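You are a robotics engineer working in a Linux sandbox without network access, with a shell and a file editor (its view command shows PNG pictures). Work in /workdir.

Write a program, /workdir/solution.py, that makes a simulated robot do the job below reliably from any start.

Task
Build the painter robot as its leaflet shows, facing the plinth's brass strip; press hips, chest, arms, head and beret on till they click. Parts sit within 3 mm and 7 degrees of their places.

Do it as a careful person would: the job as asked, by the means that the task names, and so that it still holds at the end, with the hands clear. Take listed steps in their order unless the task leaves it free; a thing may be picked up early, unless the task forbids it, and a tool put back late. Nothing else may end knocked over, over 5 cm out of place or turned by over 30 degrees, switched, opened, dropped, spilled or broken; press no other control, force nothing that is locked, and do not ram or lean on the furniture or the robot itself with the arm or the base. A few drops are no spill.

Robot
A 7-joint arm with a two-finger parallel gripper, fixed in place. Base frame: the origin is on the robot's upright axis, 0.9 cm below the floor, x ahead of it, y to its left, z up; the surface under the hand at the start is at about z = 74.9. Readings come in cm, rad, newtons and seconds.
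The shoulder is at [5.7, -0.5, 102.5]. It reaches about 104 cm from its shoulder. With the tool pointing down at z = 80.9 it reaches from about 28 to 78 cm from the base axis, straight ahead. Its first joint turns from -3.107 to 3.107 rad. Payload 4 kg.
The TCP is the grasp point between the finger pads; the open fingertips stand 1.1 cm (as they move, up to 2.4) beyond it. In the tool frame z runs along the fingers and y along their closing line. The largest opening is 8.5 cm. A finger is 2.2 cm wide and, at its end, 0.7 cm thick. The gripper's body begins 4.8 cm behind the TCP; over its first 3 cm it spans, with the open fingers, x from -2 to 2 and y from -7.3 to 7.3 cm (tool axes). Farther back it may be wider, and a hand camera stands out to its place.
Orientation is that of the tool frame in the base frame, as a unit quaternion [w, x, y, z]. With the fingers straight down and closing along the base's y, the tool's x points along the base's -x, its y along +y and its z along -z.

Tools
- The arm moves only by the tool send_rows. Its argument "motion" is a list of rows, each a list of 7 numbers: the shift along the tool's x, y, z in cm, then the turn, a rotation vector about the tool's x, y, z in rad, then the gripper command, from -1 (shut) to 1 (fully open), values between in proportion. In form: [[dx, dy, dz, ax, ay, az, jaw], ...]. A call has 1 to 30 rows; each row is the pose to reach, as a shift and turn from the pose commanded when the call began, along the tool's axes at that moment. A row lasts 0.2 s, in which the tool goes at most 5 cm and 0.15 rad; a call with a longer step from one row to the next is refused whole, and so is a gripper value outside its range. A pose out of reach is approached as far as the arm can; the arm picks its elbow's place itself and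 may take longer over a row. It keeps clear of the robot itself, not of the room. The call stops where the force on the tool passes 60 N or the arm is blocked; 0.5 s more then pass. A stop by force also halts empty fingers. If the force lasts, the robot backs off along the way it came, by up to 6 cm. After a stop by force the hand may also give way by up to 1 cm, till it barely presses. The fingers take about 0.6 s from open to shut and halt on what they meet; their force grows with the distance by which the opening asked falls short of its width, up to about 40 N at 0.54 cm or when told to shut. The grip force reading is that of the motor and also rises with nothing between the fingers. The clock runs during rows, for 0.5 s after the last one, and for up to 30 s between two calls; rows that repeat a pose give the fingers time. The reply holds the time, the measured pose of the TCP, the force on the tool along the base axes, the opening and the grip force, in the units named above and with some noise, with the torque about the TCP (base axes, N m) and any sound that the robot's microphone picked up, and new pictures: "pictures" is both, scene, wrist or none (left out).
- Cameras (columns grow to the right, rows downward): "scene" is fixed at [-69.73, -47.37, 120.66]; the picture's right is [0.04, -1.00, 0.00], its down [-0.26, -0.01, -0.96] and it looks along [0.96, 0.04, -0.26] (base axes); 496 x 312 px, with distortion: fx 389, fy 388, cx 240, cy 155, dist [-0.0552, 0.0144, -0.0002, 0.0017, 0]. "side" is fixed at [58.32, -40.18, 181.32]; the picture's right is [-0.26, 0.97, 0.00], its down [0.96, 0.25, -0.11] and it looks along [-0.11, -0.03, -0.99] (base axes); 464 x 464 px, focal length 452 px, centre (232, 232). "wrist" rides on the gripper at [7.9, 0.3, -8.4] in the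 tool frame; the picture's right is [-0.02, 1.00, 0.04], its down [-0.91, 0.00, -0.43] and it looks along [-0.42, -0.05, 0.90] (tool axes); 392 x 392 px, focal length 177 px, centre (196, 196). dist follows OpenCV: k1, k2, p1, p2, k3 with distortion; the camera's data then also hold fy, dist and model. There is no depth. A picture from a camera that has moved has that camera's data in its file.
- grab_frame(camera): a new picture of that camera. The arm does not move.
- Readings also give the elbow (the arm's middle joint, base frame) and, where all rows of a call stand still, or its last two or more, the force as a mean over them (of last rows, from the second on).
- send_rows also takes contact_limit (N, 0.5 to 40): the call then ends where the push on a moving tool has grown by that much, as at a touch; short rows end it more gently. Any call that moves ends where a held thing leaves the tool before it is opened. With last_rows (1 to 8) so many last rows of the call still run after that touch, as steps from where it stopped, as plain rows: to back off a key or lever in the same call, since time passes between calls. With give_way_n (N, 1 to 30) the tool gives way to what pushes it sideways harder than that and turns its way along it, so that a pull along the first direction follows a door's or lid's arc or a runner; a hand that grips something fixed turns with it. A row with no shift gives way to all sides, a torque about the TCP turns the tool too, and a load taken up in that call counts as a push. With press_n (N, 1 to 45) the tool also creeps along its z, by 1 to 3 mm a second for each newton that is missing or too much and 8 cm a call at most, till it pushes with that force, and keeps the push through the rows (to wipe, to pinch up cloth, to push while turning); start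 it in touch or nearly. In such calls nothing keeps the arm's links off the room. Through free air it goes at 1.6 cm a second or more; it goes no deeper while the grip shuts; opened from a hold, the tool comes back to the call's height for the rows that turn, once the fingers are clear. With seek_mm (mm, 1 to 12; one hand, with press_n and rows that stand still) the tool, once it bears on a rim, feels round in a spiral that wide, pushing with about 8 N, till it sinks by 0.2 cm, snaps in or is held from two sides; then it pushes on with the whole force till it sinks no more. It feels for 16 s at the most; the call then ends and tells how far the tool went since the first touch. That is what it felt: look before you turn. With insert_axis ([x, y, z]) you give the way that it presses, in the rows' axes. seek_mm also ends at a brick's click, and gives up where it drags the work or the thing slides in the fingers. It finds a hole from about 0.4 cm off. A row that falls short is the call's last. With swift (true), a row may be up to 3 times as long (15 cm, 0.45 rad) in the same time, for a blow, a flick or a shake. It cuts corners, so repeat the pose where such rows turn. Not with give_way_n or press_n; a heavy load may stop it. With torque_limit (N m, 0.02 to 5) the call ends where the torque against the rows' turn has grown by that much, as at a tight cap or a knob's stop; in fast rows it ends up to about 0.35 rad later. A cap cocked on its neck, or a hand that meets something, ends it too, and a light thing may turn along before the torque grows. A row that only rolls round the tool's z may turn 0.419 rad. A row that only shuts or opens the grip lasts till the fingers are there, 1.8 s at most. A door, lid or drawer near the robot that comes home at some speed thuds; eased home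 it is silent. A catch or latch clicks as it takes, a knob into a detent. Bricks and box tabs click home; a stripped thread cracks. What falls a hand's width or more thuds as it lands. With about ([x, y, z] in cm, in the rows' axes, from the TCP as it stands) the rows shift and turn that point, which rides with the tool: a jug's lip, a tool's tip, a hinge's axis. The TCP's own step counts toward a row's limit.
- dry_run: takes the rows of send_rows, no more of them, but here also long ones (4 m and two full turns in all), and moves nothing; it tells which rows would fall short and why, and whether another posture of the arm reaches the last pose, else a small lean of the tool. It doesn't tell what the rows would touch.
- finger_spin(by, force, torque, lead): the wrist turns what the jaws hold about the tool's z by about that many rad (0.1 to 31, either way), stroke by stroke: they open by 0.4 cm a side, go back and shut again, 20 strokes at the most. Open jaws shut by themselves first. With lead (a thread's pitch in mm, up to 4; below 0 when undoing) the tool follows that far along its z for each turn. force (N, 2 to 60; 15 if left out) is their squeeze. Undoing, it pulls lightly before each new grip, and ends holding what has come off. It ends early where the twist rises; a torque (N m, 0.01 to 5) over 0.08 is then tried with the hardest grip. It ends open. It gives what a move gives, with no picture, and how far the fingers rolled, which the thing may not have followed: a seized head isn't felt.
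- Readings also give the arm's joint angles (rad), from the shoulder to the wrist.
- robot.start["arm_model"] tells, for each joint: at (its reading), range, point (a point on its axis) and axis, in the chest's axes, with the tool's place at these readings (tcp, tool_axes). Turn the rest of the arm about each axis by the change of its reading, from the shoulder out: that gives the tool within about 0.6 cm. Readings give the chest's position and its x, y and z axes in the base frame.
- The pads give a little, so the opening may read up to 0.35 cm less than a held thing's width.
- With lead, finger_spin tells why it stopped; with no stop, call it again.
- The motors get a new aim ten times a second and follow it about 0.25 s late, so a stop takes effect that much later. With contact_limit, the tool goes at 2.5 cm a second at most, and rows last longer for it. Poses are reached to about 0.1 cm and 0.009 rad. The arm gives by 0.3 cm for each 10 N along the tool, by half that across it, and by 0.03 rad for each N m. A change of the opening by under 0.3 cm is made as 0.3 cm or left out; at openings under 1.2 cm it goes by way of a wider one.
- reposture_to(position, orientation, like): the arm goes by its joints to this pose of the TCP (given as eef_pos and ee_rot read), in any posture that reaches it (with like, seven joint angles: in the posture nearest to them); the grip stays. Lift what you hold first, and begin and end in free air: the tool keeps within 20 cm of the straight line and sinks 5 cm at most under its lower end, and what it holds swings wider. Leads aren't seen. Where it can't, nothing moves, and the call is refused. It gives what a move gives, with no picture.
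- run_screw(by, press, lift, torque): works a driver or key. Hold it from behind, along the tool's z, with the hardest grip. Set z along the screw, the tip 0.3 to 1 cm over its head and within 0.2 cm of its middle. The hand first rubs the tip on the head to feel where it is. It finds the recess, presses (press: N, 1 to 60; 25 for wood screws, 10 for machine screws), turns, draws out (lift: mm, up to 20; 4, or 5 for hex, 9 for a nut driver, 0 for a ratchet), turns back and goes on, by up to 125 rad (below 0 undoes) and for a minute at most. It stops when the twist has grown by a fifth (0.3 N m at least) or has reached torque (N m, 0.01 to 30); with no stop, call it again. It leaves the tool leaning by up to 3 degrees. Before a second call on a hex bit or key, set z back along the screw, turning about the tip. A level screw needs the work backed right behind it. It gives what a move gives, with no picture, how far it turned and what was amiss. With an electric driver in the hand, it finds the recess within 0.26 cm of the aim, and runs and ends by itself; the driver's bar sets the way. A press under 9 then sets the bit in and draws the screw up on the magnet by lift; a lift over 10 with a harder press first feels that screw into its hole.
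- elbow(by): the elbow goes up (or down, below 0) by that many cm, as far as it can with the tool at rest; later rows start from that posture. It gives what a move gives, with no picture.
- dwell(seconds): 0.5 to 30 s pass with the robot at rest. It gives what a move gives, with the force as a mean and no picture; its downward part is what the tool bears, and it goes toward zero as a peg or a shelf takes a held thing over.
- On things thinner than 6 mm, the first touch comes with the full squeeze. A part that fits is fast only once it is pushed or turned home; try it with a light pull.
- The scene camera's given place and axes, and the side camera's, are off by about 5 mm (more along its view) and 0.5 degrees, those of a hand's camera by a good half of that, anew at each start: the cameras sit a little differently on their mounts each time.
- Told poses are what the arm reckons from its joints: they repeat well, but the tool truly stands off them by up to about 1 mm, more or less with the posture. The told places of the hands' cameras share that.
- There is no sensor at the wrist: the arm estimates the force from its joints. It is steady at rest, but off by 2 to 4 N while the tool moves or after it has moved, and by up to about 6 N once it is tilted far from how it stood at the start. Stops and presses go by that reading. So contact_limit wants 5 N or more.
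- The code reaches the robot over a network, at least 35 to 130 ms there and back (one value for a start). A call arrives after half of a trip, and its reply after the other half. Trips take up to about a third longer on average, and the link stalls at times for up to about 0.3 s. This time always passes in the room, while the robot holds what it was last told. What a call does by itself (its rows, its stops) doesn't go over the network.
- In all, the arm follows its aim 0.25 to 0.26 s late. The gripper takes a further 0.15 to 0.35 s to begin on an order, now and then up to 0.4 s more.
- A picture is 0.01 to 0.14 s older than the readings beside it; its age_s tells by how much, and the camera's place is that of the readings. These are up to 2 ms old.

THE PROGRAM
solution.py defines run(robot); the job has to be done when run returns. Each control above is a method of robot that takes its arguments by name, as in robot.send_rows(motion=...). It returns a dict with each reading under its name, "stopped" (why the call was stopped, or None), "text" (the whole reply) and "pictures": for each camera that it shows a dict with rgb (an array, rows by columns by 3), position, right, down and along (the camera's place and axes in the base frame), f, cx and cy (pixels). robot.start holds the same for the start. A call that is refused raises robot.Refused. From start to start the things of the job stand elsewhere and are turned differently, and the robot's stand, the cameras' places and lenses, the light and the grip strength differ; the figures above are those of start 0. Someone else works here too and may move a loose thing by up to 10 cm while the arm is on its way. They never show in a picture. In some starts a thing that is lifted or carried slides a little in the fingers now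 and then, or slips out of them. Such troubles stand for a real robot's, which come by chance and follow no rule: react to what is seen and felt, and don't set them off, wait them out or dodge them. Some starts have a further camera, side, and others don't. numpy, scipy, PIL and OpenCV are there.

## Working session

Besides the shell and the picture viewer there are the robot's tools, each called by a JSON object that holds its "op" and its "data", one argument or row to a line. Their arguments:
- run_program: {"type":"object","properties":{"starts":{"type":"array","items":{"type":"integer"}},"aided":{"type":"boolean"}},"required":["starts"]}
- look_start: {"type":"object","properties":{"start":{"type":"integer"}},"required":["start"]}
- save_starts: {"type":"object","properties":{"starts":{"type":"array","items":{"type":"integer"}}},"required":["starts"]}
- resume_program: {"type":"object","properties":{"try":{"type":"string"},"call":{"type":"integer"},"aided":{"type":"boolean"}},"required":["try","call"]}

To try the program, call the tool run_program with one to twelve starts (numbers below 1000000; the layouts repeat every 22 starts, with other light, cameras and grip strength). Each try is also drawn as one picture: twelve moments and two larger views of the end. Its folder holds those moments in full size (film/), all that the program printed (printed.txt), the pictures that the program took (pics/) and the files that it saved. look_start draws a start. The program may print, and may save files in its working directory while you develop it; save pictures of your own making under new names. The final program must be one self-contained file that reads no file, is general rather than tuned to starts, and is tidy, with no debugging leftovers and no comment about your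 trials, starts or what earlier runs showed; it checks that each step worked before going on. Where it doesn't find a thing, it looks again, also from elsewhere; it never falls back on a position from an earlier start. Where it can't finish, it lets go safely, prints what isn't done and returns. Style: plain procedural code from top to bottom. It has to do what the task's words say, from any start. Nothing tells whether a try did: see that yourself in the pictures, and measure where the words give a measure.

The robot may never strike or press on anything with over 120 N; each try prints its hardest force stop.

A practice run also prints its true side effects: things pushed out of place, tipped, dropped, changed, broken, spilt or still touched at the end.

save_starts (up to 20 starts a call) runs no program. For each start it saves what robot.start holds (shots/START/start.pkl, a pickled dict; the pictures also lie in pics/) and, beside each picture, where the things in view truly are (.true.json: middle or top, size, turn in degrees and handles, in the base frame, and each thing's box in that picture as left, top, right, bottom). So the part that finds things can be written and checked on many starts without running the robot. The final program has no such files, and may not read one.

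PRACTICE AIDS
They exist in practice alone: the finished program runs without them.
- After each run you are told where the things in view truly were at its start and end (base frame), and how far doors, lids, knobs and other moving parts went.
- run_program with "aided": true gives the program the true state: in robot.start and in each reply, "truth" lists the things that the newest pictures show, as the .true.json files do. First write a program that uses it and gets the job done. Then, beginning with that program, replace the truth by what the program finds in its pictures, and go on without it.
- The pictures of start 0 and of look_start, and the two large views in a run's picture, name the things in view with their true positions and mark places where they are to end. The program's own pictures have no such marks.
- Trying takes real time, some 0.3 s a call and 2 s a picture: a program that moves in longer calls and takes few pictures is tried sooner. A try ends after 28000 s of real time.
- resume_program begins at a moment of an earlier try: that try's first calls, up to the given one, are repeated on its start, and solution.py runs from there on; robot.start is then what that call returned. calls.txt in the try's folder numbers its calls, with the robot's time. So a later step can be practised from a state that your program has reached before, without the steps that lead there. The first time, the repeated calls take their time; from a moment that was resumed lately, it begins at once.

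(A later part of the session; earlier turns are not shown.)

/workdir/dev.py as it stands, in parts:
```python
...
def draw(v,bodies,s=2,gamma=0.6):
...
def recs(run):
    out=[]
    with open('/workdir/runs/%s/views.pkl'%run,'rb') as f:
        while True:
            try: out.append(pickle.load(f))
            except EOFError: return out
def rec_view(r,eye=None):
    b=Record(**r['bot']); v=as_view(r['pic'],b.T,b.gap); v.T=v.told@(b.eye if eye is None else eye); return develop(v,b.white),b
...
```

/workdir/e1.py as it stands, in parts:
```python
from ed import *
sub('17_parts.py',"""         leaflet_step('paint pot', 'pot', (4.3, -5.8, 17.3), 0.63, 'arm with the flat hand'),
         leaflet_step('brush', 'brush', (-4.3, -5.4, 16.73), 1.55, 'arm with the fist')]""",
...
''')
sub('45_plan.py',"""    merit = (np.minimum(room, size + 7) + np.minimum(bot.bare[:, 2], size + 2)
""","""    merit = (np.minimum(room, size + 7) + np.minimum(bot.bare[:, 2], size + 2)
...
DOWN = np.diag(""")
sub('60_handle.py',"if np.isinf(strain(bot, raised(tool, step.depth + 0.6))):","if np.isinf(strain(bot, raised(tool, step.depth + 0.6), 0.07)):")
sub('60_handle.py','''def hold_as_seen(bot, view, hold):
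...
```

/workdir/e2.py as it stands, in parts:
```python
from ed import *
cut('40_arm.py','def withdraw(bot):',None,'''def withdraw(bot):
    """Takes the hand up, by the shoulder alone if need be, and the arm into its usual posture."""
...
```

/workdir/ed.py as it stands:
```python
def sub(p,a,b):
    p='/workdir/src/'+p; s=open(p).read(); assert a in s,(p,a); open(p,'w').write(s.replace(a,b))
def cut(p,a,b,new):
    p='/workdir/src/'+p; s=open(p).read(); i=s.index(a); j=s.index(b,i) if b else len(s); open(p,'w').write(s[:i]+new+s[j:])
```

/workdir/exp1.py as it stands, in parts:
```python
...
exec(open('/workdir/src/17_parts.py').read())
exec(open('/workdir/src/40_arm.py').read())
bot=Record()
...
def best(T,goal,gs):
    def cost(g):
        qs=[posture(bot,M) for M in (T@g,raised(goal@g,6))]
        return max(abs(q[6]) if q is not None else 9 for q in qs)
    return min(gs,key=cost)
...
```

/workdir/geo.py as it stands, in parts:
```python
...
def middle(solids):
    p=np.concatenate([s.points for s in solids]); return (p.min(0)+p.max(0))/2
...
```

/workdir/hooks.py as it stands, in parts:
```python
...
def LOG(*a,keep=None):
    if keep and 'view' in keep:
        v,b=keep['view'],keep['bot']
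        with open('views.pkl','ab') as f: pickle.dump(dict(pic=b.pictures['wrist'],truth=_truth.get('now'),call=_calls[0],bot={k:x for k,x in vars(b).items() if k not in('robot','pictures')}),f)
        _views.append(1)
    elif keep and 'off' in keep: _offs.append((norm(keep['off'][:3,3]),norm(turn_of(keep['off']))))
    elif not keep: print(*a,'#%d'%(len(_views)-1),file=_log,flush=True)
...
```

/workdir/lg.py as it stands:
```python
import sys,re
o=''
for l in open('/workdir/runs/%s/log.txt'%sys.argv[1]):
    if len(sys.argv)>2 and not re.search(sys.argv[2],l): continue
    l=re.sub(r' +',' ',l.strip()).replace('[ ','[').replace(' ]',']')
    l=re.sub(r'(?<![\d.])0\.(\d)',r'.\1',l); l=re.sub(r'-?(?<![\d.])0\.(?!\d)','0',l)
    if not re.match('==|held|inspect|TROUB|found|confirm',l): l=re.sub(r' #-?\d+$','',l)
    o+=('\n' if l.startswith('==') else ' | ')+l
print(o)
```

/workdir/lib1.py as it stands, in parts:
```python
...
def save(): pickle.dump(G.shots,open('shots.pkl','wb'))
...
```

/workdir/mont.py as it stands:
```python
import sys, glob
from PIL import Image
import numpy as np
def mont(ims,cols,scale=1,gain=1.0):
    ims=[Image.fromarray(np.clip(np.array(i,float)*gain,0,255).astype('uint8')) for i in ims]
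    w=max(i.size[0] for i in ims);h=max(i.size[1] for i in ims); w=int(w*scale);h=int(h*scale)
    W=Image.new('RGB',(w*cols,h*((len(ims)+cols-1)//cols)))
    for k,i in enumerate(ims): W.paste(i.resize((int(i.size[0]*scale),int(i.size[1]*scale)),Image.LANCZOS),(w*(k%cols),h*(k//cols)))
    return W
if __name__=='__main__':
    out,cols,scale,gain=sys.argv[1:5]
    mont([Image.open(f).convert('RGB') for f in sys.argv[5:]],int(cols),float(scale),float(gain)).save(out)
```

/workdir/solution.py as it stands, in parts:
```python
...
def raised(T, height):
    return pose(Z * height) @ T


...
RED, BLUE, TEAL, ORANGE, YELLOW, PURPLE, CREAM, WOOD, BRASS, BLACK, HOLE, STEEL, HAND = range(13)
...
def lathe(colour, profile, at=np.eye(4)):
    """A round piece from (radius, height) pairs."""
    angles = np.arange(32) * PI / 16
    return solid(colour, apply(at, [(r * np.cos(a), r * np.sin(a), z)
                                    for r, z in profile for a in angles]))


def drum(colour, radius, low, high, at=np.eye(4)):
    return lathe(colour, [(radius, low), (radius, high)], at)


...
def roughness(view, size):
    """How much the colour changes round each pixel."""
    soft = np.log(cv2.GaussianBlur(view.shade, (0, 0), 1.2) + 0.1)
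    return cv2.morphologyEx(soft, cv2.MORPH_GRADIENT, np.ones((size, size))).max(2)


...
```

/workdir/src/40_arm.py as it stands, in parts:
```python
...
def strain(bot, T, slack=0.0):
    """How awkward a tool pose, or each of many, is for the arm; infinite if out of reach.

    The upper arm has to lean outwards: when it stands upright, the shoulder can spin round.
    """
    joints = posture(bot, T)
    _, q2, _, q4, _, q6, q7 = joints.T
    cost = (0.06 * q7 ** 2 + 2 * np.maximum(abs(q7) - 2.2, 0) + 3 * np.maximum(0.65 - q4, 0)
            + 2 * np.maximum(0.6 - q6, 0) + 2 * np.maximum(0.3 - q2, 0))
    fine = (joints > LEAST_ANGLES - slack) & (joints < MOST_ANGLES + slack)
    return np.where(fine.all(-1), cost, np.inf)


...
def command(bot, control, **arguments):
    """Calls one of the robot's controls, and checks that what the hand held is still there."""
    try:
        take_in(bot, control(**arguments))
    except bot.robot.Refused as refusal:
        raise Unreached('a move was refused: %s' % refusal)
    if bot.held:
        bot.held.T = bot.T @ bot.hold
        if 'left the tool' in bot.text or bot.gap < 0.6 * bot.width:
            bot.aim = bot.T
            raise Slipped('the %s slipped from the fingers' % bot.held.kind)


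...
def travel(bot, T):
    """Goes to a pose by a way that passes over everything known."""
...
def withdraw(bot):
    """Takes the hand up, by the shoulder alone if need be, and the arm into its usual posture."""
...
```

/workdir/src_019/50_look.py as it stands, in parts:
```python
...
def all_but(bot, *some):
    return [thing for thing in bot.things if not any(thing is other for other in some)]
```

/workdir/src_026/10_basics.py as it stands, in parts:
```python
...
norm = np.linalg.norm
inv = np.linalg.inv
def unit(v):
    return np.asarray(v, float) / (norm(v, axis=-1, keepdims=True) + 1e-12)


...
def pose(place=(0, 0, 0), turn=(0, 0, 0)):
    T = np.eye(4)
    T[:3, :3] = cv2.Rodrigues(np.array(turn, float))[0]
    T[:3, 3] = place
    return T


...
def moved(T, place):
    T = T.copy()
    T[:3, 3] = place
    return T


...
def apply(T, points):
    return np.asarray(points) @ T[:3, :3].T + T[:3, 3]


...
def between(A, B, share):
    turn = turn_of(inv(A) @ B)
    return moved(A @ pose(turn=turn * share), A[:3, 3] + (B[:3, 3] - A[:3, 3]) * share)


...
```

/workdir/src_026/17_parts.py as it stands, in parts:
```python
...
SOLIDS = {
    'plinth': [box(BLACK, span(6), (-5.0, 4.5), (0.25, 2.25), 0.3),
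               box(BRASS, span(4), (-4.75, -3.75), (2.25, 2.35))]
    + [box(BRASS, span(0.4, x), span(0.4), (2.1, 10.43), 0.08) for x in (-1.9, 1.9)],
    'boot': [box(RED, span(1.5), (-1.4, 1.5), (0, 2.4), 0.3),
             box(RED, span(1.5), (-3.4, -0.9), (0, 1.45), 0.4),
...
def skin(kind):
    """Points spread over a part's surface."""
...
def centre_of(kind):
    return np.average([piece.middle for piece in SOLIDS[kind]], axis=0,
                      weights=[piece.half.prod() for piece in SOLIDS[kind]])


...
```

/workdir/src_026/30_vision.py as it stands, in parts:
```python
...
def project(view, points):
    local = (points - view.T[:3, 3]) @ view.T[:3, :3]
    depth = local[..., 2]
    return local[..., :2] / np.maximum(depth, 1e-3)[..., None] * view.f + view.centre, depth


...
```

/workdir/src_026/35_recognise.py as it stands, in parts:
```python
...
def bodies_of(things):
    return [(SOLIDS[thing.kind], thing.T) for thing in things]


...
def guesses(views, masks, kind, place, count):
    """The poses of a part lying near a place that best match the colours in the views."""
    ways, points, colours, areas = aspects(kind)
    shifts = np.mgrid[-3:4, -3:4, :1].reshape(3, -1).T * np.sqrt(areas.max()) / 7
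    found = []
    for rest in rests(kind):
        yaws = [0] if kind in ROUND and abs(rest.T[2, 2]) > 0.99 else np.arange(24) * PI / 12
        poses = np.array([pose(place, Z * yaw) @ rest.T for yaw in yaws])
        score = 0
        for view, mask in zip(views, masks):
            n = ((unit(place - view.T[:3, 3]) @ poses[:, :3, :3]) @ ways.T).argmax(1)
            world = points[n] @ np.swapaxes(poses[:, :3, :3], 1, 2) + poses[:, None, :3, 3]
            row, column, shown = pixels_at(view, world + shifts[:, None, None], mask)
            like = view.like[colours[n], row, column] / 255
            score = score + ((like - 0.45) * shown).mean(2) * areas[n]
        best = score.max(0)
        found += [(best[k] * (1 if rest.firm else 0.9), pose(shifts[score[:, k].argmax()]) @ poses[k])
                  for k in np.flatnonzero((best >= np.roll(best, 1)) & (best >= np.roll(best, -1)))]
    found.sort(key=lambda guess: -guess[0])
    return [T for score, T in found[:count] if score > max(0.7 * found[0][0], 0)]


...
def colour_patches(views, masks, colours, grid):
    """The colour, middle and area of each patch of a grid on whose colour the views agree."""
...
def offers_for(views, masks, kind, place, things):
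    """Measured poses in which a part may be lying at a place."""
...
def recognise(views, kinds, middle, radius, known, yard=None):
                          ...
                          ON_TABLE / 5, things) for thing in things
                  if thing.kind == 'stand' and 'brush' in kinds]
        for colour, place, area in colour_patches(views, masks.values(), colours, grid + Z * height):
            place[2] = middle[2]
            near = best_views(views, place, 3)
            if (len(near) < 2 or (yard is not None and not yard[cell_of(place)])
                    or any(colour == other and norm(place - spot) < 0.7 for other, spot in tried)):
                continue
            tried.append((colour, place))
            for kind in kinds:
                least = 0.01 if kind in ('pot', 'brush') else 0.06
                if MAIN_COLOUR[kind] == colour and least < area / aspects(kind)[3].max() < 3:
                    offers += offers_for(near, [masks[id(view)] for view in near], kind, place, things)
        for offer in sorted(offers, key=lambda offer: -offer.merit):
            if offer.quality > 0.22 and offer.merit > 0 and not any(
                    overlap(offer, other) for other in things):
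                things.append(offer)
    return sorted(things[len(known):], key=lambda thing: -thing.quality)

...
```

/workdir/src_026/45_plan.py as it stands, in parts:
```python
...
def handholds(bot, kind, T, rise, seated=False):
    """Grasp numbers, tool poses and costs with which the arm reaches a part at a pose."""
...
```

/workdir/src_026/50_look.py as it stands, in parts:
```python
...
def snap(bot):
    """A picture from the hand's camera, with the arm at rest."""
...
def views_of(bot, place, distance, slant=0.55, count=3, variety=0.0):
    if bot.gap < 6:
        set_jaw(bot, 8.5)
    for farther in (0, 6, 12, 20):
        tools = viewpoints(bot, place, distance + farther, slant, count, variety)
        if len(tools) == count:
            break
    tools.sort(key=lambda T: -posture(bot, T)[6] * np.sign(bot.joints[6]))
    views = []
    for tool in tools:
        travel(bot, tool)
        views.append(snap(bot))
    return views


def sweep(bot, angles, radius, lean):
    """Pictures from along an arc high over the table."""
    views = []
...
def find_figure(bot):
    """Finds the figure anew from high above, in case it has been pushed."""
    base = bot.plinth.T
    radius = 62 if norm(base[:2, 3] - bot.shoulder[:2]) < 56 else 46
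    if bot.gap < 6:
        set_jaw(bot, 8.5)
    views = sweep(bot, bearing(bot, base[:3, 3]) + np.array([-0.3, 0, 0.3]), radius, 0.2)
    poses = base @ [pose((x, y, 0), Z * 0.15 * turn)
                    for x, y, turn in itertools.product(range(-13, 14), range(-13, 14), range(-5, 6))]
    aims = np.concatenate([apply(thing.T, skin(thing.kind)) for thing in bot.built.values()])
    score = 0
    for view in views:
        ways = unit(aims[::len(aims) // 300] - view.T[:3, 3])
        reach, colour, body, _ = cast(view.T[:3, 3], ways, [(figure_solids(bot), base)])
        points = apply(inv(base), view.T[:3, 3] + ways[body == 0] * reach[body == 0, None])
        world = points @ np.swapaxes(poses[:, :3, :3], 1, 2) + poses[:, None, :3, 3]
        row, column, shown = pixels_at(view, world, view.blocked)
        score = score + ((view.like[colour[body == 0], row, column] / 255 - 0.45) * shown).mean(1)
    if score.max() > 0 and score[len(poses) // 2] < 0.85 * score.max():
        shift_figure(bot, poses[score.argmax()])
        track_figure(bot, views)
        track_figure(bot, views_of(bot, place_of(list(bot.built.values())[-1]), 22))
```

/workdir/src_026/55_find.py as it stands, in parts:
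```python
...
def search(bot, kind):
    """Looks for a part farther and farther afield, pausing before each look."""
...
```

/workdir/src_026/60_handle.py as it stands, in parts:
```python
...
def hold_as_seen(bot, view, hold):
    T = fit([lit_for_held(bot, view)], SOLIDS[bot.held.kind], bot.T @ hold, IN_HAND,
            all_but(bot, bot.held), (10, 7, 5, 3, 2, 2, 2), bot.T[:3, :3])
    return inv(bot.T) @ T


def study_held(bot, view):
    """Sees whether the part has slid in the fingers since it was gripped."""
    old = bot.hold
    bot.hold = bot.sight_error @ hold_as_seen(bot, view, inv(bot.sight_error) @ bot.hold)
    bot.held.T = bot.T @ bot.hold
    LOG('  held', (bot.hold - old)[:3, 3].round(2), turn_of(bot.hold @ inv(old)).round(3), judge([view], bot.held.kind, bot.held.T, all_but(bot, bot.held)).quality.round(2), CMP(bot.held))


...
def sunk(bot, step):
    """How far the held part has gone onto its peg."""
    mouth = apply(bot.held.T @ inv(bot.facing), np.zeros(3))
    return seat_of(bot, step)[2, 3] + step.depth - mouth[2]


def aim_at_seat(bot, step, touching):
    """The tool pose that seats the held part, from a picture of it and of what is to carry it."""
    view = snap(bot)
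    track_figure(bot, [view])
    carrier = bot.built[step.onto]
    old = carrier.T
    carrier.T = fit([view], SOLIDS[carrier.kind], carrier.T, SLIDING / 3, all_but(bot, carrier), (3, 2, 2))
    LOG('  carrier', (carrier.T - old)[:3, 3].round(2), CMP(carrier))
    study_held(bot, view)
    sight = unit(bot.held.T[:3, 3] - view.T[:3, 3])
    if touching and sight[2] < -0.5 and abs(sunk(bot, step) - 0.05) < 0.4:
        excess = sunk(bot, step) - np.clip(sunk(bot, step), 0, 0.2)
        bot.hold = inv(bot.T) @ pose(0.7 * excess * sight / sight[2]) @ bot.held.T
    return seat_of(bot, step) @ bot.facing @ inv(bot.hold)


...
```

```bash
cd /workdir && for k in "paint pot" brush; do for r in runs/026_*; do echo -n "${r#runs/026_start} "; python lg.py ${r#runs/} '==|gripped|held|touch|seek|down|inspect' | grep "== $k" | sed 's/ q\.[0-9]* / /g; s/== [a-z ]*[0-9.]* //' | cut -c1-330; done; done; cat crop.py
```

```text
100 #171 | gripped 2.18 [-.05 .03 .01] bias [-.01 .01 -.06] [-.001 -.026 0] | held [-.08 .01 .1] [-.001 -.004 0] .13 pot #177 | touch False .69 [-.05 -.05] [-.4 -.2 4.2] | down True -.06 [-.2 .4 -.3] | inspect [-.05 -.01 .02] [0 .011 .01] .76 pot #179
101 #160 | gripped 2.16 [-.07 .07 0] bias [.06 .02 -.18] [.002 -.038 0] | held [-.05 .05 .22] [0 .015 0] .09 pot #166 | touch True .06 [-.08 .04] [-.9 -1.4 .6] | down True -.17 [-2.9 -1.2 2.2] | inspect [.07 0 .09] [.006 .006 -.011] .75 pot #168
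102 #155 | gripped 2.18 [-.02 -.03 .08] bias [.04 -.01 -.14] [.004 -.031 0] | held [-.1 .01 .01] [0 -.012 0] .07 pot #161 | touch True .64 [0 .06] [.1 -1.5 .5] | down True -.01 [.4 -1.9 .5] | inspect [.05 .06 .03] [.007 -.014 -.019] .76 pot #163
104 #157 | gripped 2.21 [-.03 -.01 -.02] bias [-.07 0 .02] [.002 -.023 .001] | held [-.06 .03 .02] [-.001 -.006 0] .41 pot #163 | touch False .66 [-.02 .04] [-1.5 .4 4.2] | down True -.02 [.1 -.4 2.2] | inspect [0 -.07 .07] [-.03 .013 .08] .69 pot #165
107 108 #186 | gripped 2.16 [.01 .01 .01] bias [.08 .02 -.19] [-.002 -.031 0] | held [-.04 -.07 .06] [.003 -.01 0] .1 pot #192 | touch False .72 [-.08 -.06] [-2.6 1.6 3.8] | down True -.09 [-4.1 1.2 1.6] | inspect [-.03 .05 .03] [.056 .028 .016] .73 pot #194
89 #162 | gripped 2.16 [-.02 -.01 -.02] bias [-.1 -.01 .11] [-.001 -.01 0] | held [-.01 .03 -.1] [-.002 -.027 0] .03 pot #168 | touch True .52 [-.04 0] [.3 -.7 .4] | down True .11 [.5 -.7 -.1] | inspect [.04 .11 -.03] [.006 0 -.063] .77 pot #170
94 #193 | gripped 2.21 [-.03 .01 .07] bias [-.19 .01 .16] [-.003 -.026 0] | held [.17 .02 -.34] [-.002 -.013 0] .31 pot #199 | touch True -.4 [.06 -.02] [-.2 -.5 1.] | held [.05 0 -.06] [-.003 .004 0] .19 pot #200 | touch True -.43 [.14 .06] [2. -.3 1.9] | seek .29 [.17 .1] it sank and bears again, or is held from t [.9 -.4 2.2] | 
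#207 | gripped 2.21 [.02 .02 .01] bias [-.06 0 .05] [-.001 -.01 0] | held [.05 .01 -.16] [0 -.028 0] .37 pot #213 | touch True .45 [.02 0] [-.6 1.3 2.1] | down True .18 [-.9 .6 2.] | inspect [-.05 .04 0] [.044 .03 .011] .73 pot #215
98 #169 | gripped 2.21 [.03 -.03 .04] bias [.06 -.02 -.14] [.002 -.035 0] | held [-.13 .05 .07] [0 .007 0] .07 pot #175 | touch True -.02 [.04 -.08] [.1 .7 2.9] | held [.09 .01 -.09] [0 -.001 0] .02 pot #176 | touch False .73 [.02 -.07] [.7 -2.9 2.3] | down False -.12 [.2 -1.7 7.8] | inspect [-.04 .09 -.05] [-.002 .01 .001] .75 pot
99 #150 | gripped 2.16 [-.02 .02 0] bias [-.03 .01 0] [-.004 -.015 -.002] | held [-.07 .02 .04] [.002 -.012 .001] .48 pot #156 | touch False .72 [.01 .02] [-1.7 1. 2.8] | down False -.09 [-2.4 1.6 5.5] | inspect [.01 .15 0] [.02 .008 -.03] .81 pot #158
100 #163 | gripped 1.33 [-.08 .03 0] bias [.08 0 -.18] [.001 -.009 0] | held [-.01 0 -.14] [.001 -.026 0] .02 brush #169 | touch False .75 [-.01 .02] [-.5 3.1 .5] | down True .03 [-.4 -.1 .8] | inspect [-.03 -.01 .04] [-.002 0 -.002] .87 brush #171
101 #151 | gripped 1.32 [.06 .1 .06] bias [.11 0 -.1] [.007 .002 .001] | held [.09 -.01 -.03] [-.001 .025 0] .22 brush #157 | touch True .01 [-.08 .06] [0 .1 2.1] | held [-.07 0 -.07] [.005 -.026 .001] .22 brush #158 | touch False .92 [-.04 .02] [-.6 2.2 .4] | down True -.03 [.3 1.4 .3] | inspect [.09 -.09 .06] [-.003 .004 .012] .88
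102 #145 | gripped 1.31 [-.13 0 .02] bias [.21 -.01 -.23] [-.002 .011 0] | held [-.12 .02 0] [0 -.032 0] .05 brush #151 | touch True .1 [.02 .05] [-.7 0 -.9] | held [-.09 .01 -.06] [-.001 -.025 0] .04 brush #152 | touch True .04 [-.01 0] [-1.2 -2.1 -1.3] | seek .08 [-.03 .08] [-2.5 -3.9 7.] | held [.06 -.01 .11] [0 .029 0] .02 brush
104 #149 | gripped 1.32 [-.04 .02 -.08] bias [.18 0 -.27] [0 -.005 0] | held [-.03 -.01 -.06] [-.001 -.009 0] .29 brush #155 | touch False .95 [-.03 -.07] [.7 .2 2.2] | down False -.15 [.1 1.4 7.4] | inspect [-.05 .01 .04] [-.001 .004 0] .89 brush #157
107 108 #177 | gripped 1.31 [.01 .01 -.03] bias [.14 0 -.05] [.001 .017 0] | held [-.2 -.02 -.05] [.005 -.051 0] .02 brush #183 | touch True .05 [-.07 0] [-2.4 1.4 .6] | held [.1 -.01 -.05] [-.003 .002 0] .0 brush #184 | touch True -.09 [-.03 .02] [-1.2 3.5 2.2] | seek 1.5 [-.18 -.08] it sank and bears again, or is held from t [-.3 3.2 
89 #154 | gripped 1.31 [-.08 0 .02] bias [.13 -.01 -.2] [-.001 .002 0] | held [0 0 -.16] [-.001 -.027 0] .02 brush #160 | touch False .84 [-.04 .07] [-2. 1. 1.2] | down True -.11 [.3 -1. .6] | inspect [.03 -.04 -.03] [0 .001 -.004] .87 brush #162
94 #185 | gripped 1.32 [-.04 0 .02] bias [.13 .01 -.19] [.001 .002 0] | held [.01 -.02 -.02] [0 -.014 0] .03 brush #191 | touch False .9 [-.05 .07] [-2.2 -.5 1.1] | down True -.12 [.2 -1.3 1.] | inspect [-.01 -.01 -.01] [-.002 0 -.018] .9 brush #193
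98 #161 | gripped 1.31 [.07 0 -.03] bias [.11 .01 -.08] [-.002 .003 0] | held [-.03 -.02 .02] [.003 -.003 0] .14 brush #167 | touch True .18 [-.01 -.01] [-1. .8 2.7] | down True -.06 [-.3 1.1 3.6] | inspect [-.03 -.03 -.01] [0 .004 -.005] .91 brush #169
99 #142 | gripped 1.32 [-.09 .01 -.04] bias [.1 -.01 -.24] [-.001 -.014 0] | held [.06 0 -.1] [0 -.016 0] .05 brush #148 | touch True .17 [-.1 0] [-.2 1.4 -1.1] | down True -.07 [-.6 1.5 -.7] | inspect [-.01 .07 -.02] [.004 .004 .036] .93 brush #150
from dev import *
from PIL import Image
run,name=sys.argv[1:3]; R=recs(run); st=[s for s in STEPS if s.kind==name][0]; ims=[]; W=int(sys.argv[3])
for i in map(int,sys.argv[4:]):
    v,b=rec_view(R[i]); P=apply(b.plinth.T@st.seat,Z)
    px=np.clip(project(v,P[None])[0][0].round().astype(int),0,391)
    a=np.pad((255*(v.rgb/255)**0.8).astype('uint8'),((W,W),(W,W),(0,0)))[px[1]:px[1]+2*W,px[0]:px[0]+2*W]
    ims.append(cv2.resize(a,(300,300),interpolation=cv2.INTER_CUBIC))
Image.fromarray(np.hstack(ims)).save('pics/m.png')
```

```bash
cd /workdir && cat > hc.py <<'EOF'
from dev import *
from PIL import Image
ims=[];ims2=[]
for a in sys.argv[1:]:
    run,ii=a.split(':'); R=recs(run.replace('s','_start'))
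    for i in map(int,ii.split(',')):
        v,b=rec_view(R[i]); T=b.T@b.hold; k=b.held.kind
        px=project(v,apply(T,centre_of(k))[None])[0][0].round().astype(int); W=42 if k!='brush' else 56; s=6
        raw=cv2.resize((255*(v.rgb/255.)**0.55).astype('uint8'),None,fx=s,fy=s,interpolation=cv2.INTER_CUBIC)
        for im,o in ((raw,ims),(draw(v,[(SOLIDS[k],T)],s,0.55),ims2)):
            o.append(cv2.resize(im[(px[1]-W)*s:(px[1]+W)*s,(px[0]-W)*s:(px[0]+W)*s],(340,340),interpolation=cv2.INTER_AREA))
Image.fromarray(np.vstack([np.hstack(ims),np.hstack(ims2)])).save('pics/m.png')
EOF
python hc.py 026s94:198,199 026s101:165,166
```

```text
(no output)
```

View /workdir/pics/m.png

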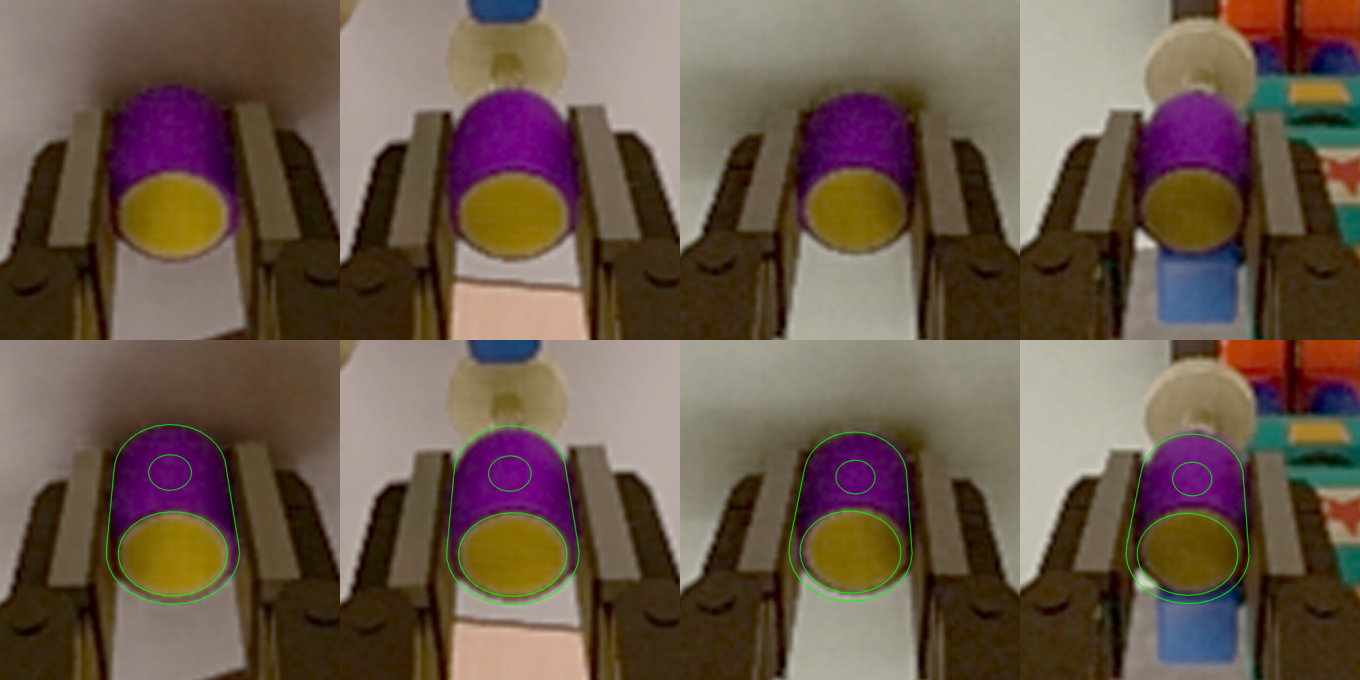

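```bash
cd /workdir && cat > sl2.py <<'EOF'
import glob,re,sys,numpy as np
import cv2
rows=[]
for f in sorted(sum([glob.glob('runs/%s_start*/log.txt'%r) for r in sys.argv[1:]],[])):
    g=False
    L=open(f).read().splitlines()
    for i,l in enumerate(L):
        if l.startswith('  gripped'): g=True
        if l.startswith('  held') and g:
            g=False; v=[np.array(x.split(),float) for x in re.findall(r'\[([^\]]*)\]',l)]; k=re.search(r'\d (\w+) q',l).group(1)
            E=re.search(r'E\(.*\)',l)
            rows.append((f[5:17].replace('_start',' '),k,v[0],v[1],E.group(0) if E else '',L[i+1][:22] if i+1<len(L) else ''))
print(len(rows))
for k in sorted({r[1] for r in rows}):
    A=np.array([[r[2]@[-.64,0,.77],r[2]@[.77,0,.64],r[3][1]] for r in rows if r[1]==k]); print(k,len(A),np.median(A,0).round(3),(1.48*np.median(abs(A-np.median(A,0)),0)).round(3))
for r in rows:
    if np.linalg.norm(r[2])>0.26 or abs(r[3][1])>0.06: print(r[0],r[1],r[2][[0,2]],r[3][1],'along %.2f across %.2f'%(r[2]@[-.64,0,.77],r[2]@[.77,0,.64]),r[4],r[5])
EOF
python sl2.py 019 020 023 025 026
```

```text
719
beret 45 [ 0.047 -0.003  0.002] [0.087 0.025 0.01 ]
boot 106 [-0.004  0.01   0.004] [0.047 0.034 0.008]
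brush 36 [-0.006 -0.001 -0.002] [0.114 0.091 0.027]
chest 116 [ 0.002  0.006 -0.001] [0.041 0.042 0.007]
collar 37 [-0.039  0.017 -0.008] [0.076 0.025 0.016]
fist 43 [-0.022  0.024 -0.002] [0.072 0.034 0.009]
head 39 [ 0.006 -0.001  0.003] [0.061 0.038 0.025]
hips 75 [ 0.001 -0.001 -0.001] [0.059 0.036 0.013]
leg 94 [ 0.035 -0.003  0.   ] [0.072 0.044 0.007]
palm 47 [ 0.044  0.018 -0.002] [0.102 0.036 0.01 ]
pot 37 [ 0.054 -0.005 -0.01 ] [0.093 0.052 0.013]
ring 44 [ 0.073 -0.004  0.001] [0.07  0.025 0.013]
019 13/ collar [ 0.1  -0.18] -0.064 along -0.20 across -0.04 E(0.07 0.02 0.11 y0 t4)   touch False 0.9 [0.0
019 20/ hips [ 0.11 -0.03] 0.079 along -0.09 across 0.07 E(0.11 0.15 0.02 y-0 t5)   touch False 0.86 [0.
019 20/ chest [-0.02  0.73] 0.084 along 0.57 across 0.45 E(0.06 0.09 -0.03 y0 t1) == chest 626.4 #105
019 20/ palm [0.13 0.42] 0.066 along 0.24 across 0.37 E(0.03 -0.04 0.02 y0 t-0)   touch False 0.88 [-0
020 50/ brush [ 0.28 -0.16] 0.1 along -0.30 across 0.11 E(-0.09 0.10 0.17 y0 t6)   touch False 0.79 [ 0
020 56/ beret [-0.08  0.07] -0.093 along 0.11 across -0.02 E(-0.02 0.02 0.02 y0 t4)   touch False 0.6 [-0.
020 58/ hips [-0.01  0.65] 0.08 along 0.51 across 0.41 E(0.04 0.09 0.01 y-0 t3)   touch False 0.91 [0.
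020 60/ chest [0.21 0.52] -0.029 along 0.27 across 0.49 E(0.06 -0.04 0.03 y-0 t-0)   touch False 0.86 [ 0
020 63/ chest [0.03 0.55] 0.001 along 0.40 across 0.38 E(-0.10 -0.07 0.03 y0 t0)   touch False 0.97 [0.
020 63/ pot [ 0.33 -0.07] 0.179 along -0.27 across 0.21 E(-0.18 0.05 0.23 y0 t9)   touch True -0.43 [-0
023 46/ leg [-0.16  0.26] 0.013 along 0.30 across 0.04    touch True 0.41 [-0.
023 46/ fist [0.09 0.41] 0.052 along 0.26 across 0.33    touch True 0.16 [-0.
023 49/ hips [-0.17  0.05] -0.071 along 0.15 across -0.10    touch False 0.85 [-0
023 49/ chest [0.16 0.31] -0.009 along 0.14 across 0.32  == chest 620.8 #90
023 52/ hips [0.13 0.26] -0.042 along 0.12 across 0.27    touch False 0.79 [0.
023 53/ boot [0.06 0.39] -0.011 along 0.26 across 0.30    touch False 0.86 [0.
023 53/ fist [0.09 0.25] 0.051 along 0.13 across 0.23    touch False 0.88 [ 0
023 53/ palm [0.09 0.25] -0.069 along 0.13 across 0.23    touch False 0.89 [0.
023 59/ chest [-0.03 -0.07] -0.066 along -0.03 across -0.07  == chest 716.7 #108
023 59/ chest [-0.06 -0.09] -0.088 along -0.03 across -0.10  == chest 751.5 #114
023 59/ chest [-0.09 -0.11] -0.086 along -0.03 across -0.14    off [-0.09 -0.12  0.
023 59/ chest [0.01 0.65] -0.002 along 0.49 across 0.42    touch False 0.91 [-0
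023 61/ leg [ 0.04 -0.29] -0.025 along -0.25 across -0.15    touch False 0.86 [ 0
023 61/ palm [0.12 0.3 ] 0.064 along 0.15 across 0.28    touch True 0.28 [-0.
023 61/ pot [-0.13  0.29] 0.023 along 0.31 across 0.09    touch True 0.22 [0.0
023 62/ ring [-0.4  0.3] -0.015 along 0.49 across -0.12  == waist ring 592.8 #8
023 62/ chest [0.24 0.53] 0.087 along 0.25 across 0.52  == chest 756.2 #112
023 77/ collar [0.03 0.01] -0.061 along -0.01 across 0.03    touch False 0.88 [-0
025 47/ hips [-0.09  0.05] -0.069 along 0.10 across -0.04  == hips 454.3 #75
025 49/ ring [-0.05 -0.32] -0.008 along -0.21 across -0.24    touch False 0.91 [0.
025 53/ hips [-0.14  0.33] 0.018 along 0.34 across 0.10    touch False 0.92 [-0
025 53/ brush [ 0.23 -0.16] 0.095 along -0.27 across 0.07    touch False 0.74 [0.
025 66/ hips [-0.12  0.58] 0.042 along 0.52 across 0.28    touch False 0.81 [-0
025 85/ brush [-0.22  0.19] -0.017 along 0.29 across -0.05    touch True 0.39 [0.0
025 87/ leg [-0.17  0.22] 0.012 along 0.28 across 0.01    touch False 0.8 [-0.
026 100 beret [-0.03  0.1 ] -0.071 along 0.10 across 0.04    touch False 0.67 [-0
026 107 leg [0.18 0.81] 0.112 along 0.51 across 0.66  == left leg 412.5 #76
026 89/ leg [-0.15  0.31] 0.012 along 0.33 across 0.08    touch True 0.43 [-0.
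026 94/ pot [ 0.17 -0.34] -0.013 along -0.37 across -0.09    touch True -0.4 [ 0.
```

```bash
cd /workdir && cat > sl3.py <<'EOF'
from dev import *
import glob,re
rows=[]
for f in sorted(sum([glob.glob('runs/%s_start*/log.txt'%r) for r in sys.argv[1:]],[])):
    g=False; R=recs(f.split('/')[1])
    L=open(f).read().splitlines()
    for i,l in enumerate(L):
        if l.startswith('  gripped'): g=True
        if l.startswith('  held') and g:
            g=False; v=[np.array(x.split(),float) for x in re.findall(r'\[([^\]]*)\]',l)]
            b=Record(**R[int(l.split('#')[1])]['bot']); k=b.held.kind
            seen=moved(pose(turn=v[1])@b.hold,b.hold[:3,3]+v[0])
            before,after=(apply(h,skin(k))-b.camera for h in (b.hold,seen))
            rows.append((norm(np.cross(unit(before),after),axis=1).mean(),f[5:17].replace('_start',' '),k,v[0][[0,2]],v[1][1],L[i+1][:22]))
A=np.array([r[0] for r in rows]); print(len(A),np.histogram(A,[0,.03,.06,.09,.12,.15,.18,.21,.25,.3,2])[0])
for r in sorted(rows,key=lambda r:r[0]):
    if 0.125<r[0]<0.3: print('%.2f'%r[0],*r[1:])
EOF
python sl3.py 023 025 026
```

```text
467 [165 224  46  11   9   1   1   3   3   4]
0.13 023 62/ ring [-0.4  0.3] -0.015 == waist ring 592.8 #8
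0.14 023 59/ chest [-0.03 -0.07] -0.066 == chest 716.7 #108
0.14 023 53/ palm [0.09 0.25] -0.069   touch False 0.89 [0.
0.14 025 53/ hips [-0.14  0.33] 0.018   touch False 0.92 [-0
0.14 026 99/ hips [0.09 0.18] 0.036   touch False 0.72 [ 0
0.15 023 61/ palm [0.12 0.3 ] 0.064   touch True 0.28 [-0.
0.18 023 59/ chest [-0.06 -0.09] -0.088 == chest 751.5 #114
0.20 023 59/ chest [-0.09 -0.11] -0.086   off [-0.09 -0.12  0.
0.22 023 46/ fist [0.09 0.41] 0.052   touch True 0.16 [-0.
0.22 025 53/ brush [ 0.23 -0.16] 0.095   touch False 0.74 [0.
0.23 025 49/ ring [-0.05 -0.32] -0.008   touch False 0.91 [0.
0.28 023 49/ chest [0.16 0.31] -0.009 == chest 620.8 #90
0.29 023 62/ chest [0.24 0.53] 0.087 == chest 756.2 #112
0.29 023 53/ boot [0.06 0.39] -0.011   touch False 0.86 [0.
```

```bash
cd /workdir && cat > e3.py <<'EOF'
from ed import *
cut('60_handle.py','def study_held(bot, view):',"    bot.held.T = bot.T @ bot.hold\n    LOG('  held'",'''def study_held(bot, view, touching=False):
    """Sees whether the part has slid in the fingers since it was gripped.

    A change that hardly shows across the picture counts for little, unless the part was pushed.
    """
    old = bot.hold
    seen = bot.sight_error @ hold_as_seen(bot, view, inv(bot.sight_error) @ bot.hold)
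    before, after = (apply(hold, skin(bot.held.kind)) - bot.camera for hold in (bot.hold, seen))
    across = norm(np.cross(unit(before), after), axis=1).mean()
    bot.hold = between(bot.hold, seen, 1 if touching else np.clip((across / 0.15) ** 2, 0.25, 1))
''')
sub('60_handle.py',"""    study_held(bot, view)
    sight =""","""    study_held(bot, view, touching)
    sight =""")
sub('60_handle.py',"abs(sunk(bot, step) - 0.05) < 0.4:","-0.6 < sunk(bot, step) < 0.45:")
sub('40_arm.py',"""+ 2 * np.maximum(0.6 - q6, 0) + 2 * np.maximum(0.3 - q2, 0))""","""+ 25 * np.maximum(0.6 - q6, 0) ** 2 + 2 * np.maximum(0.3 - q2, 0))""")
open('/workdir/src/40_arm.py','a').write('''

def unwind(bot):
    """In free air: undoes a flip of the wrist, or a swing of the elbow to one side."""
    if bot.joints[5] < -0.5:
        withdraw(bot)
    elif abs(bot.joints[2]) > 0.7:
        with contextlib.suppress(Unreached):
            command(bot, bot.robot.elbow, by=30)
        bot.aim = bot.T
''')
sub('50_look.py',"""        travel(bot, tool)
        views.append(snap(bot))
    return views


def sweep""","""        travel(bot, tool)
        views.append(snap(bot))
    unwind(bot)
    return views


def sweep""")
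EOF
python e3.py; export OMP_NUM_THREADS=1; cat tp_a.txt tp_b.txt | grep -o "^[0-9]* \|hips[^ ]* \|chest[^ ]*" | tr -d '\n' | sed 's/\([0-9]* hips\)/\n\1/g' > old.txt; (python tplan.py 0 1 2 3 4 5 6 7 8 9 10 > tp_a.txt 2>&1 &  python tplan.py 11 12 13 14 15 16 17 18 19 20 21 > tp_b.txt 2>&1; wait) ; cat tp_a.txt tp_b.txt | grep -o "^[0-9]* \|hips[^ ]* \|chest[^ ]*" | tr -d '\n' | sed 's/\([0-9]* hips\)/\n\1/g' > new.txt; diff old.txt new.txt; grep FAIL tp_?.txt
```

```text
3,6c3,6
< 1 hips14.4(0,0)(40,50)(0,0) chest16.0(0,0)(50,40)(0,0)
< 2 hips11.0(40,50)(0,0) chest10.2(50,40)(0,0)
< 3 hips11.4(40,50)(0,0) chest15.2(0,0)(50,40)(0,0)
< 4 hips14.1(0,0)(50,40) chest9.8(40,50)(0,0)
---
> 1 hips14.3(0,0)(40,50)(0,0) chest16.0(0,0)(50,40)(0,0)
> 2 hips11.1(40,50)(0,0) chest10.2(50,40)(0,0)
> 3 hips11.6(40,50)(0,0) chest15.2(0,0)(50,40)(0,0)
> 4 hips14.6(0,0)(50,40) chest9.8(40,50)(0,0)
8c8
< 6 hips13.4(0,0)(50,40) chest15.7(0,0)(50,40)(0,0)
---
> 6 hips13.3(0,0)(50,40) chest15.7(0,0)(50,40)(0,0)
12c12
< 10 hips13.5(0,0)(50,40) chest17.5(20,20)(50,40)(0,0)
---
> 10 hips14.6(0,0)(40,50)(0,0) chest17.5(20,20)(50,40)(0,0)
21,22c21,22
< 19 hips11.7(40,50)(0,0) chest15.9(0,0)(50,40)(0,0)20 chest15.7(0,0)(50,40)(0,0)
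< 21 hips14.4(0,0)(40,50)(0,0) chest19.5(30,30)(40,50)(0,0)
\ No newline at end of file
---
> 19 hips13.4(40,50)(0,0) chest15.9(0,0)(50,40)(0,0)20 chest15.7(0,0)(50,40)(0,0)
> 21 hips14.4(0,0)(40,50)(0,0) chest19.8(30,30)(40,50)(0,0)
\ No newline at end of file
```

```bash
cd /workdir && python - <<'EOF'
from ed import *
sub('40_arm.py',"25 * np.maximum(0.6 - q6, 0) ** 2","40 * np.maximum(0.6 - q6, 0) ** 2")
EOF
OMP_NUM_THREADS=1 python tplan.py 19 10 4 | grep -v hardest; python mk.py final; awk 'length>100{print FILENAME":"FNR": "$0}' solution.py; python -m pyflakes solution.py 2>&1 | head; python - <<'EOF'
import ast,re
s=open('/workdir/solution.py').read(); t=ast.parse(s)
names=[n.name for n in t.body if isinstance(n,(ast.FunctionDef,ast.ClassDef))]+[x.id for n in t.body if isinstance(n,ast.Assign) for g in n.targets for x in ast.walk(g) if isinstance(x,ast.Name)]
print([n for n in names if len(re.findall(r'\b'+n+r'\b',s))<2])
for f in t.body:
    if isinstance(f,ast.FunctionDef):
        st={x.id for x in ast.walk(f) if isinstance(x,ast.Name) and isinstance(x.ctx,ast.Store)}|{a.arg for a in f.args.args}
        ld={x.id for x in ast.walk(f) if isinstance(x,ast.Name) and isinstance(x.ctx,ast.Load)}
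        if st-ld-{'_'}: print(f.name,st-ld)
EOF
```

```text
19 20s hips14.4(0,0)(40,50)(0,0) chest15.9(0,0)(50,40)(0,0) collar8.4(20,20) head3.3(20,20) beret5.2(10,10) brush1.4(10,10) pot7.1(20,20)
10 6s boot3.6(10,10) hips14.6(0,0)(40,50)(0,0) chest17.5(20,20)(50,40)(0,0) fist4.3(0,0) palm11.5(10,10)(10,10) collar5.8(10,10) brush2.3(10,10) pot3.4(10,10)
4 4s boot5.0(10,10) hips14.7(10,10)(40,50)(0,0) chest9.8(40,50)(0,0) palm4.6(0,0) head1.8(10,10)
2053 lines
solution.py:169:               drum(STEEL, 0.65, 4.35, 5.45), lathe(YELLOW, [(0.6, 5.45), (0.7, 6.05), (0.05, 7.6)])],
solution.py:600:         found += [(best[k] * (1 if rest.firm else 0.9), pose(shifts[score[:, k].argmax()]) @ poses[k])
solution.py:662:         above = [([piece for piece in solids if apply(T, piece.points)[:, 2].max() > middle[2] + 0.3],
solution.py:668:         for colour, place, area in colour_patches(views, masks.values(), colours, grid + Z * height):
solution.py:678:                     offers += offers_for(near, [masks[id(view)] for view in near], kind, place, things)
solution.py:746:         marked += shown & (((roughness(view, 5) > 0.16) | (soft.max(2) < 0.35)) & ~known)[row, column]
solution.py:795:     bot.leads = [grid[blobs == k + 1].mean(0) for k, window in enumerate(ndimage.find_objects(blobs))
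solution.py:1179:     return handholds(bot, step.kind, raised(seat, step.slides), step.depth - step.slides + 1.2, True)
solution.py:1451:                     for x, y, turn in itertools.product(range(-13, 14), range(-13, 14), range(-5, 6))]
solution.py:1816:     carrier.T = fit([view], SOLIDS[carrier.kind], carrier.T, SLIDING / 3, all_but(bot, carrier), (3, 2, 2))
python3.13: No module named pyflakes
[]
```

```bash
cd /workdir && cat > e4.py <<'EOF'
from ed import *
sub('17_parts.py',"drum(STEEL, 0.65, 4.35, 5.45), lathe(","drum(STEEL, 0.65, 4.35, 5.45),\n              lathe(")
sub('35_recognise.py',"""        best = score.max(0)
        found += [(best[k] * (1 if rest.firm else 0.9), pose(shifts[score[:, k].argmax()]) @ poses[k])
""","""        best = score.max(0) * (1 if rest.firm else 0.9)
        found += [(best[k], pose(shifts[score[:, k].argmax()]) @ poses[k])
""")
sub('35_recognise.py',"""        above = [([piece for piece in solids if apply(T, piece.points)[:, 2].max() > middle[2] + 0.3],
                  T) for solids, T in bodies_of(things)]
""","""        above = [([piece], T) for solids, T in bodies_of(things) for piece in solids
                 if apply(T, piece.points)[:, 2].max() > middle[2] + 0.3]
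""")
sub('35_recognise.py',"""        for colour, place, area in colour_patches(views, masks.values(), colours, grid + Z * height):
""","""        patches = colour_patches(views, masks.values(), colours, grid + Z * height)
        for colour, place, area in patches:
""")
sub('35_recognise.py',"""            tried.append((colour, place))
""","""            tried.append((colour, place))
            their_masks = [masks[id(view)] for view in near]
""")
sub('35_recognise.py',"offers_for(near, [masks[id(view)] for view in near], kind","offers_for(near, their_masks, kind")
sub('38_map.py',"""        marked += shown & (((roughness(view, 5) > 0.16) | (soft.max(2) < 0.35)) & ~known)[row, column]
""","""        odd = (roughness(view, 5) > 0.16) | (soft.max(2) < 0.35)
        marked += shown & (odd & ~known)[row, column]
""")
sub('38_map.py',"""    bot.leads = [grid[blobs == k + 1].mean(0) for k, window in enumerate(ndimage.find_objects(blobs))
""","""    bot.leads = [grid[blobs == k + 1].mean(0)
                 for k, window in enumerate(ndimage.find_objects(blobs))
""")
sub('45_plan.py',"""    return handholds(bot, step.kind, raised(seat, step.slides), step.depth - step.slides + 1.2, True)
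""","""    rise = step.depth - step.slides + 1.2
    return handholds(bot, step.kind, raised(seat, step.slides), rise, seated=True)
""")
sub('50_look.py',"""    poses = base @ [pose((x, y, 0), Z * 0.15 * turn)
                    for x, y, turn in itertools.product(range(-13, 14), range(-13, 14), range(-5, 6))]
""","""    pushes = itertools.product(range(-13, 14), range(-13, 14), np.linspace(-0.75, 0.75, 11))
    poses = base @ [pose((x, y, 0), Z * turn) for x, y, turn in pushes]
""")
sub('60_handle.py',"""SLIDING / 3, all_but(bot, carrier), (3, 2, 2))""","""SLIDING / 3, all_but(bot, carrier),
                    (3, 2, 2))""")
EOF
python e4.py && python mk.py final && awk 'length>100' solution.py; python mk.py dev; rm -rf src_030; cp -r src src_030
```

```text
2060 lines
2128 lines
```

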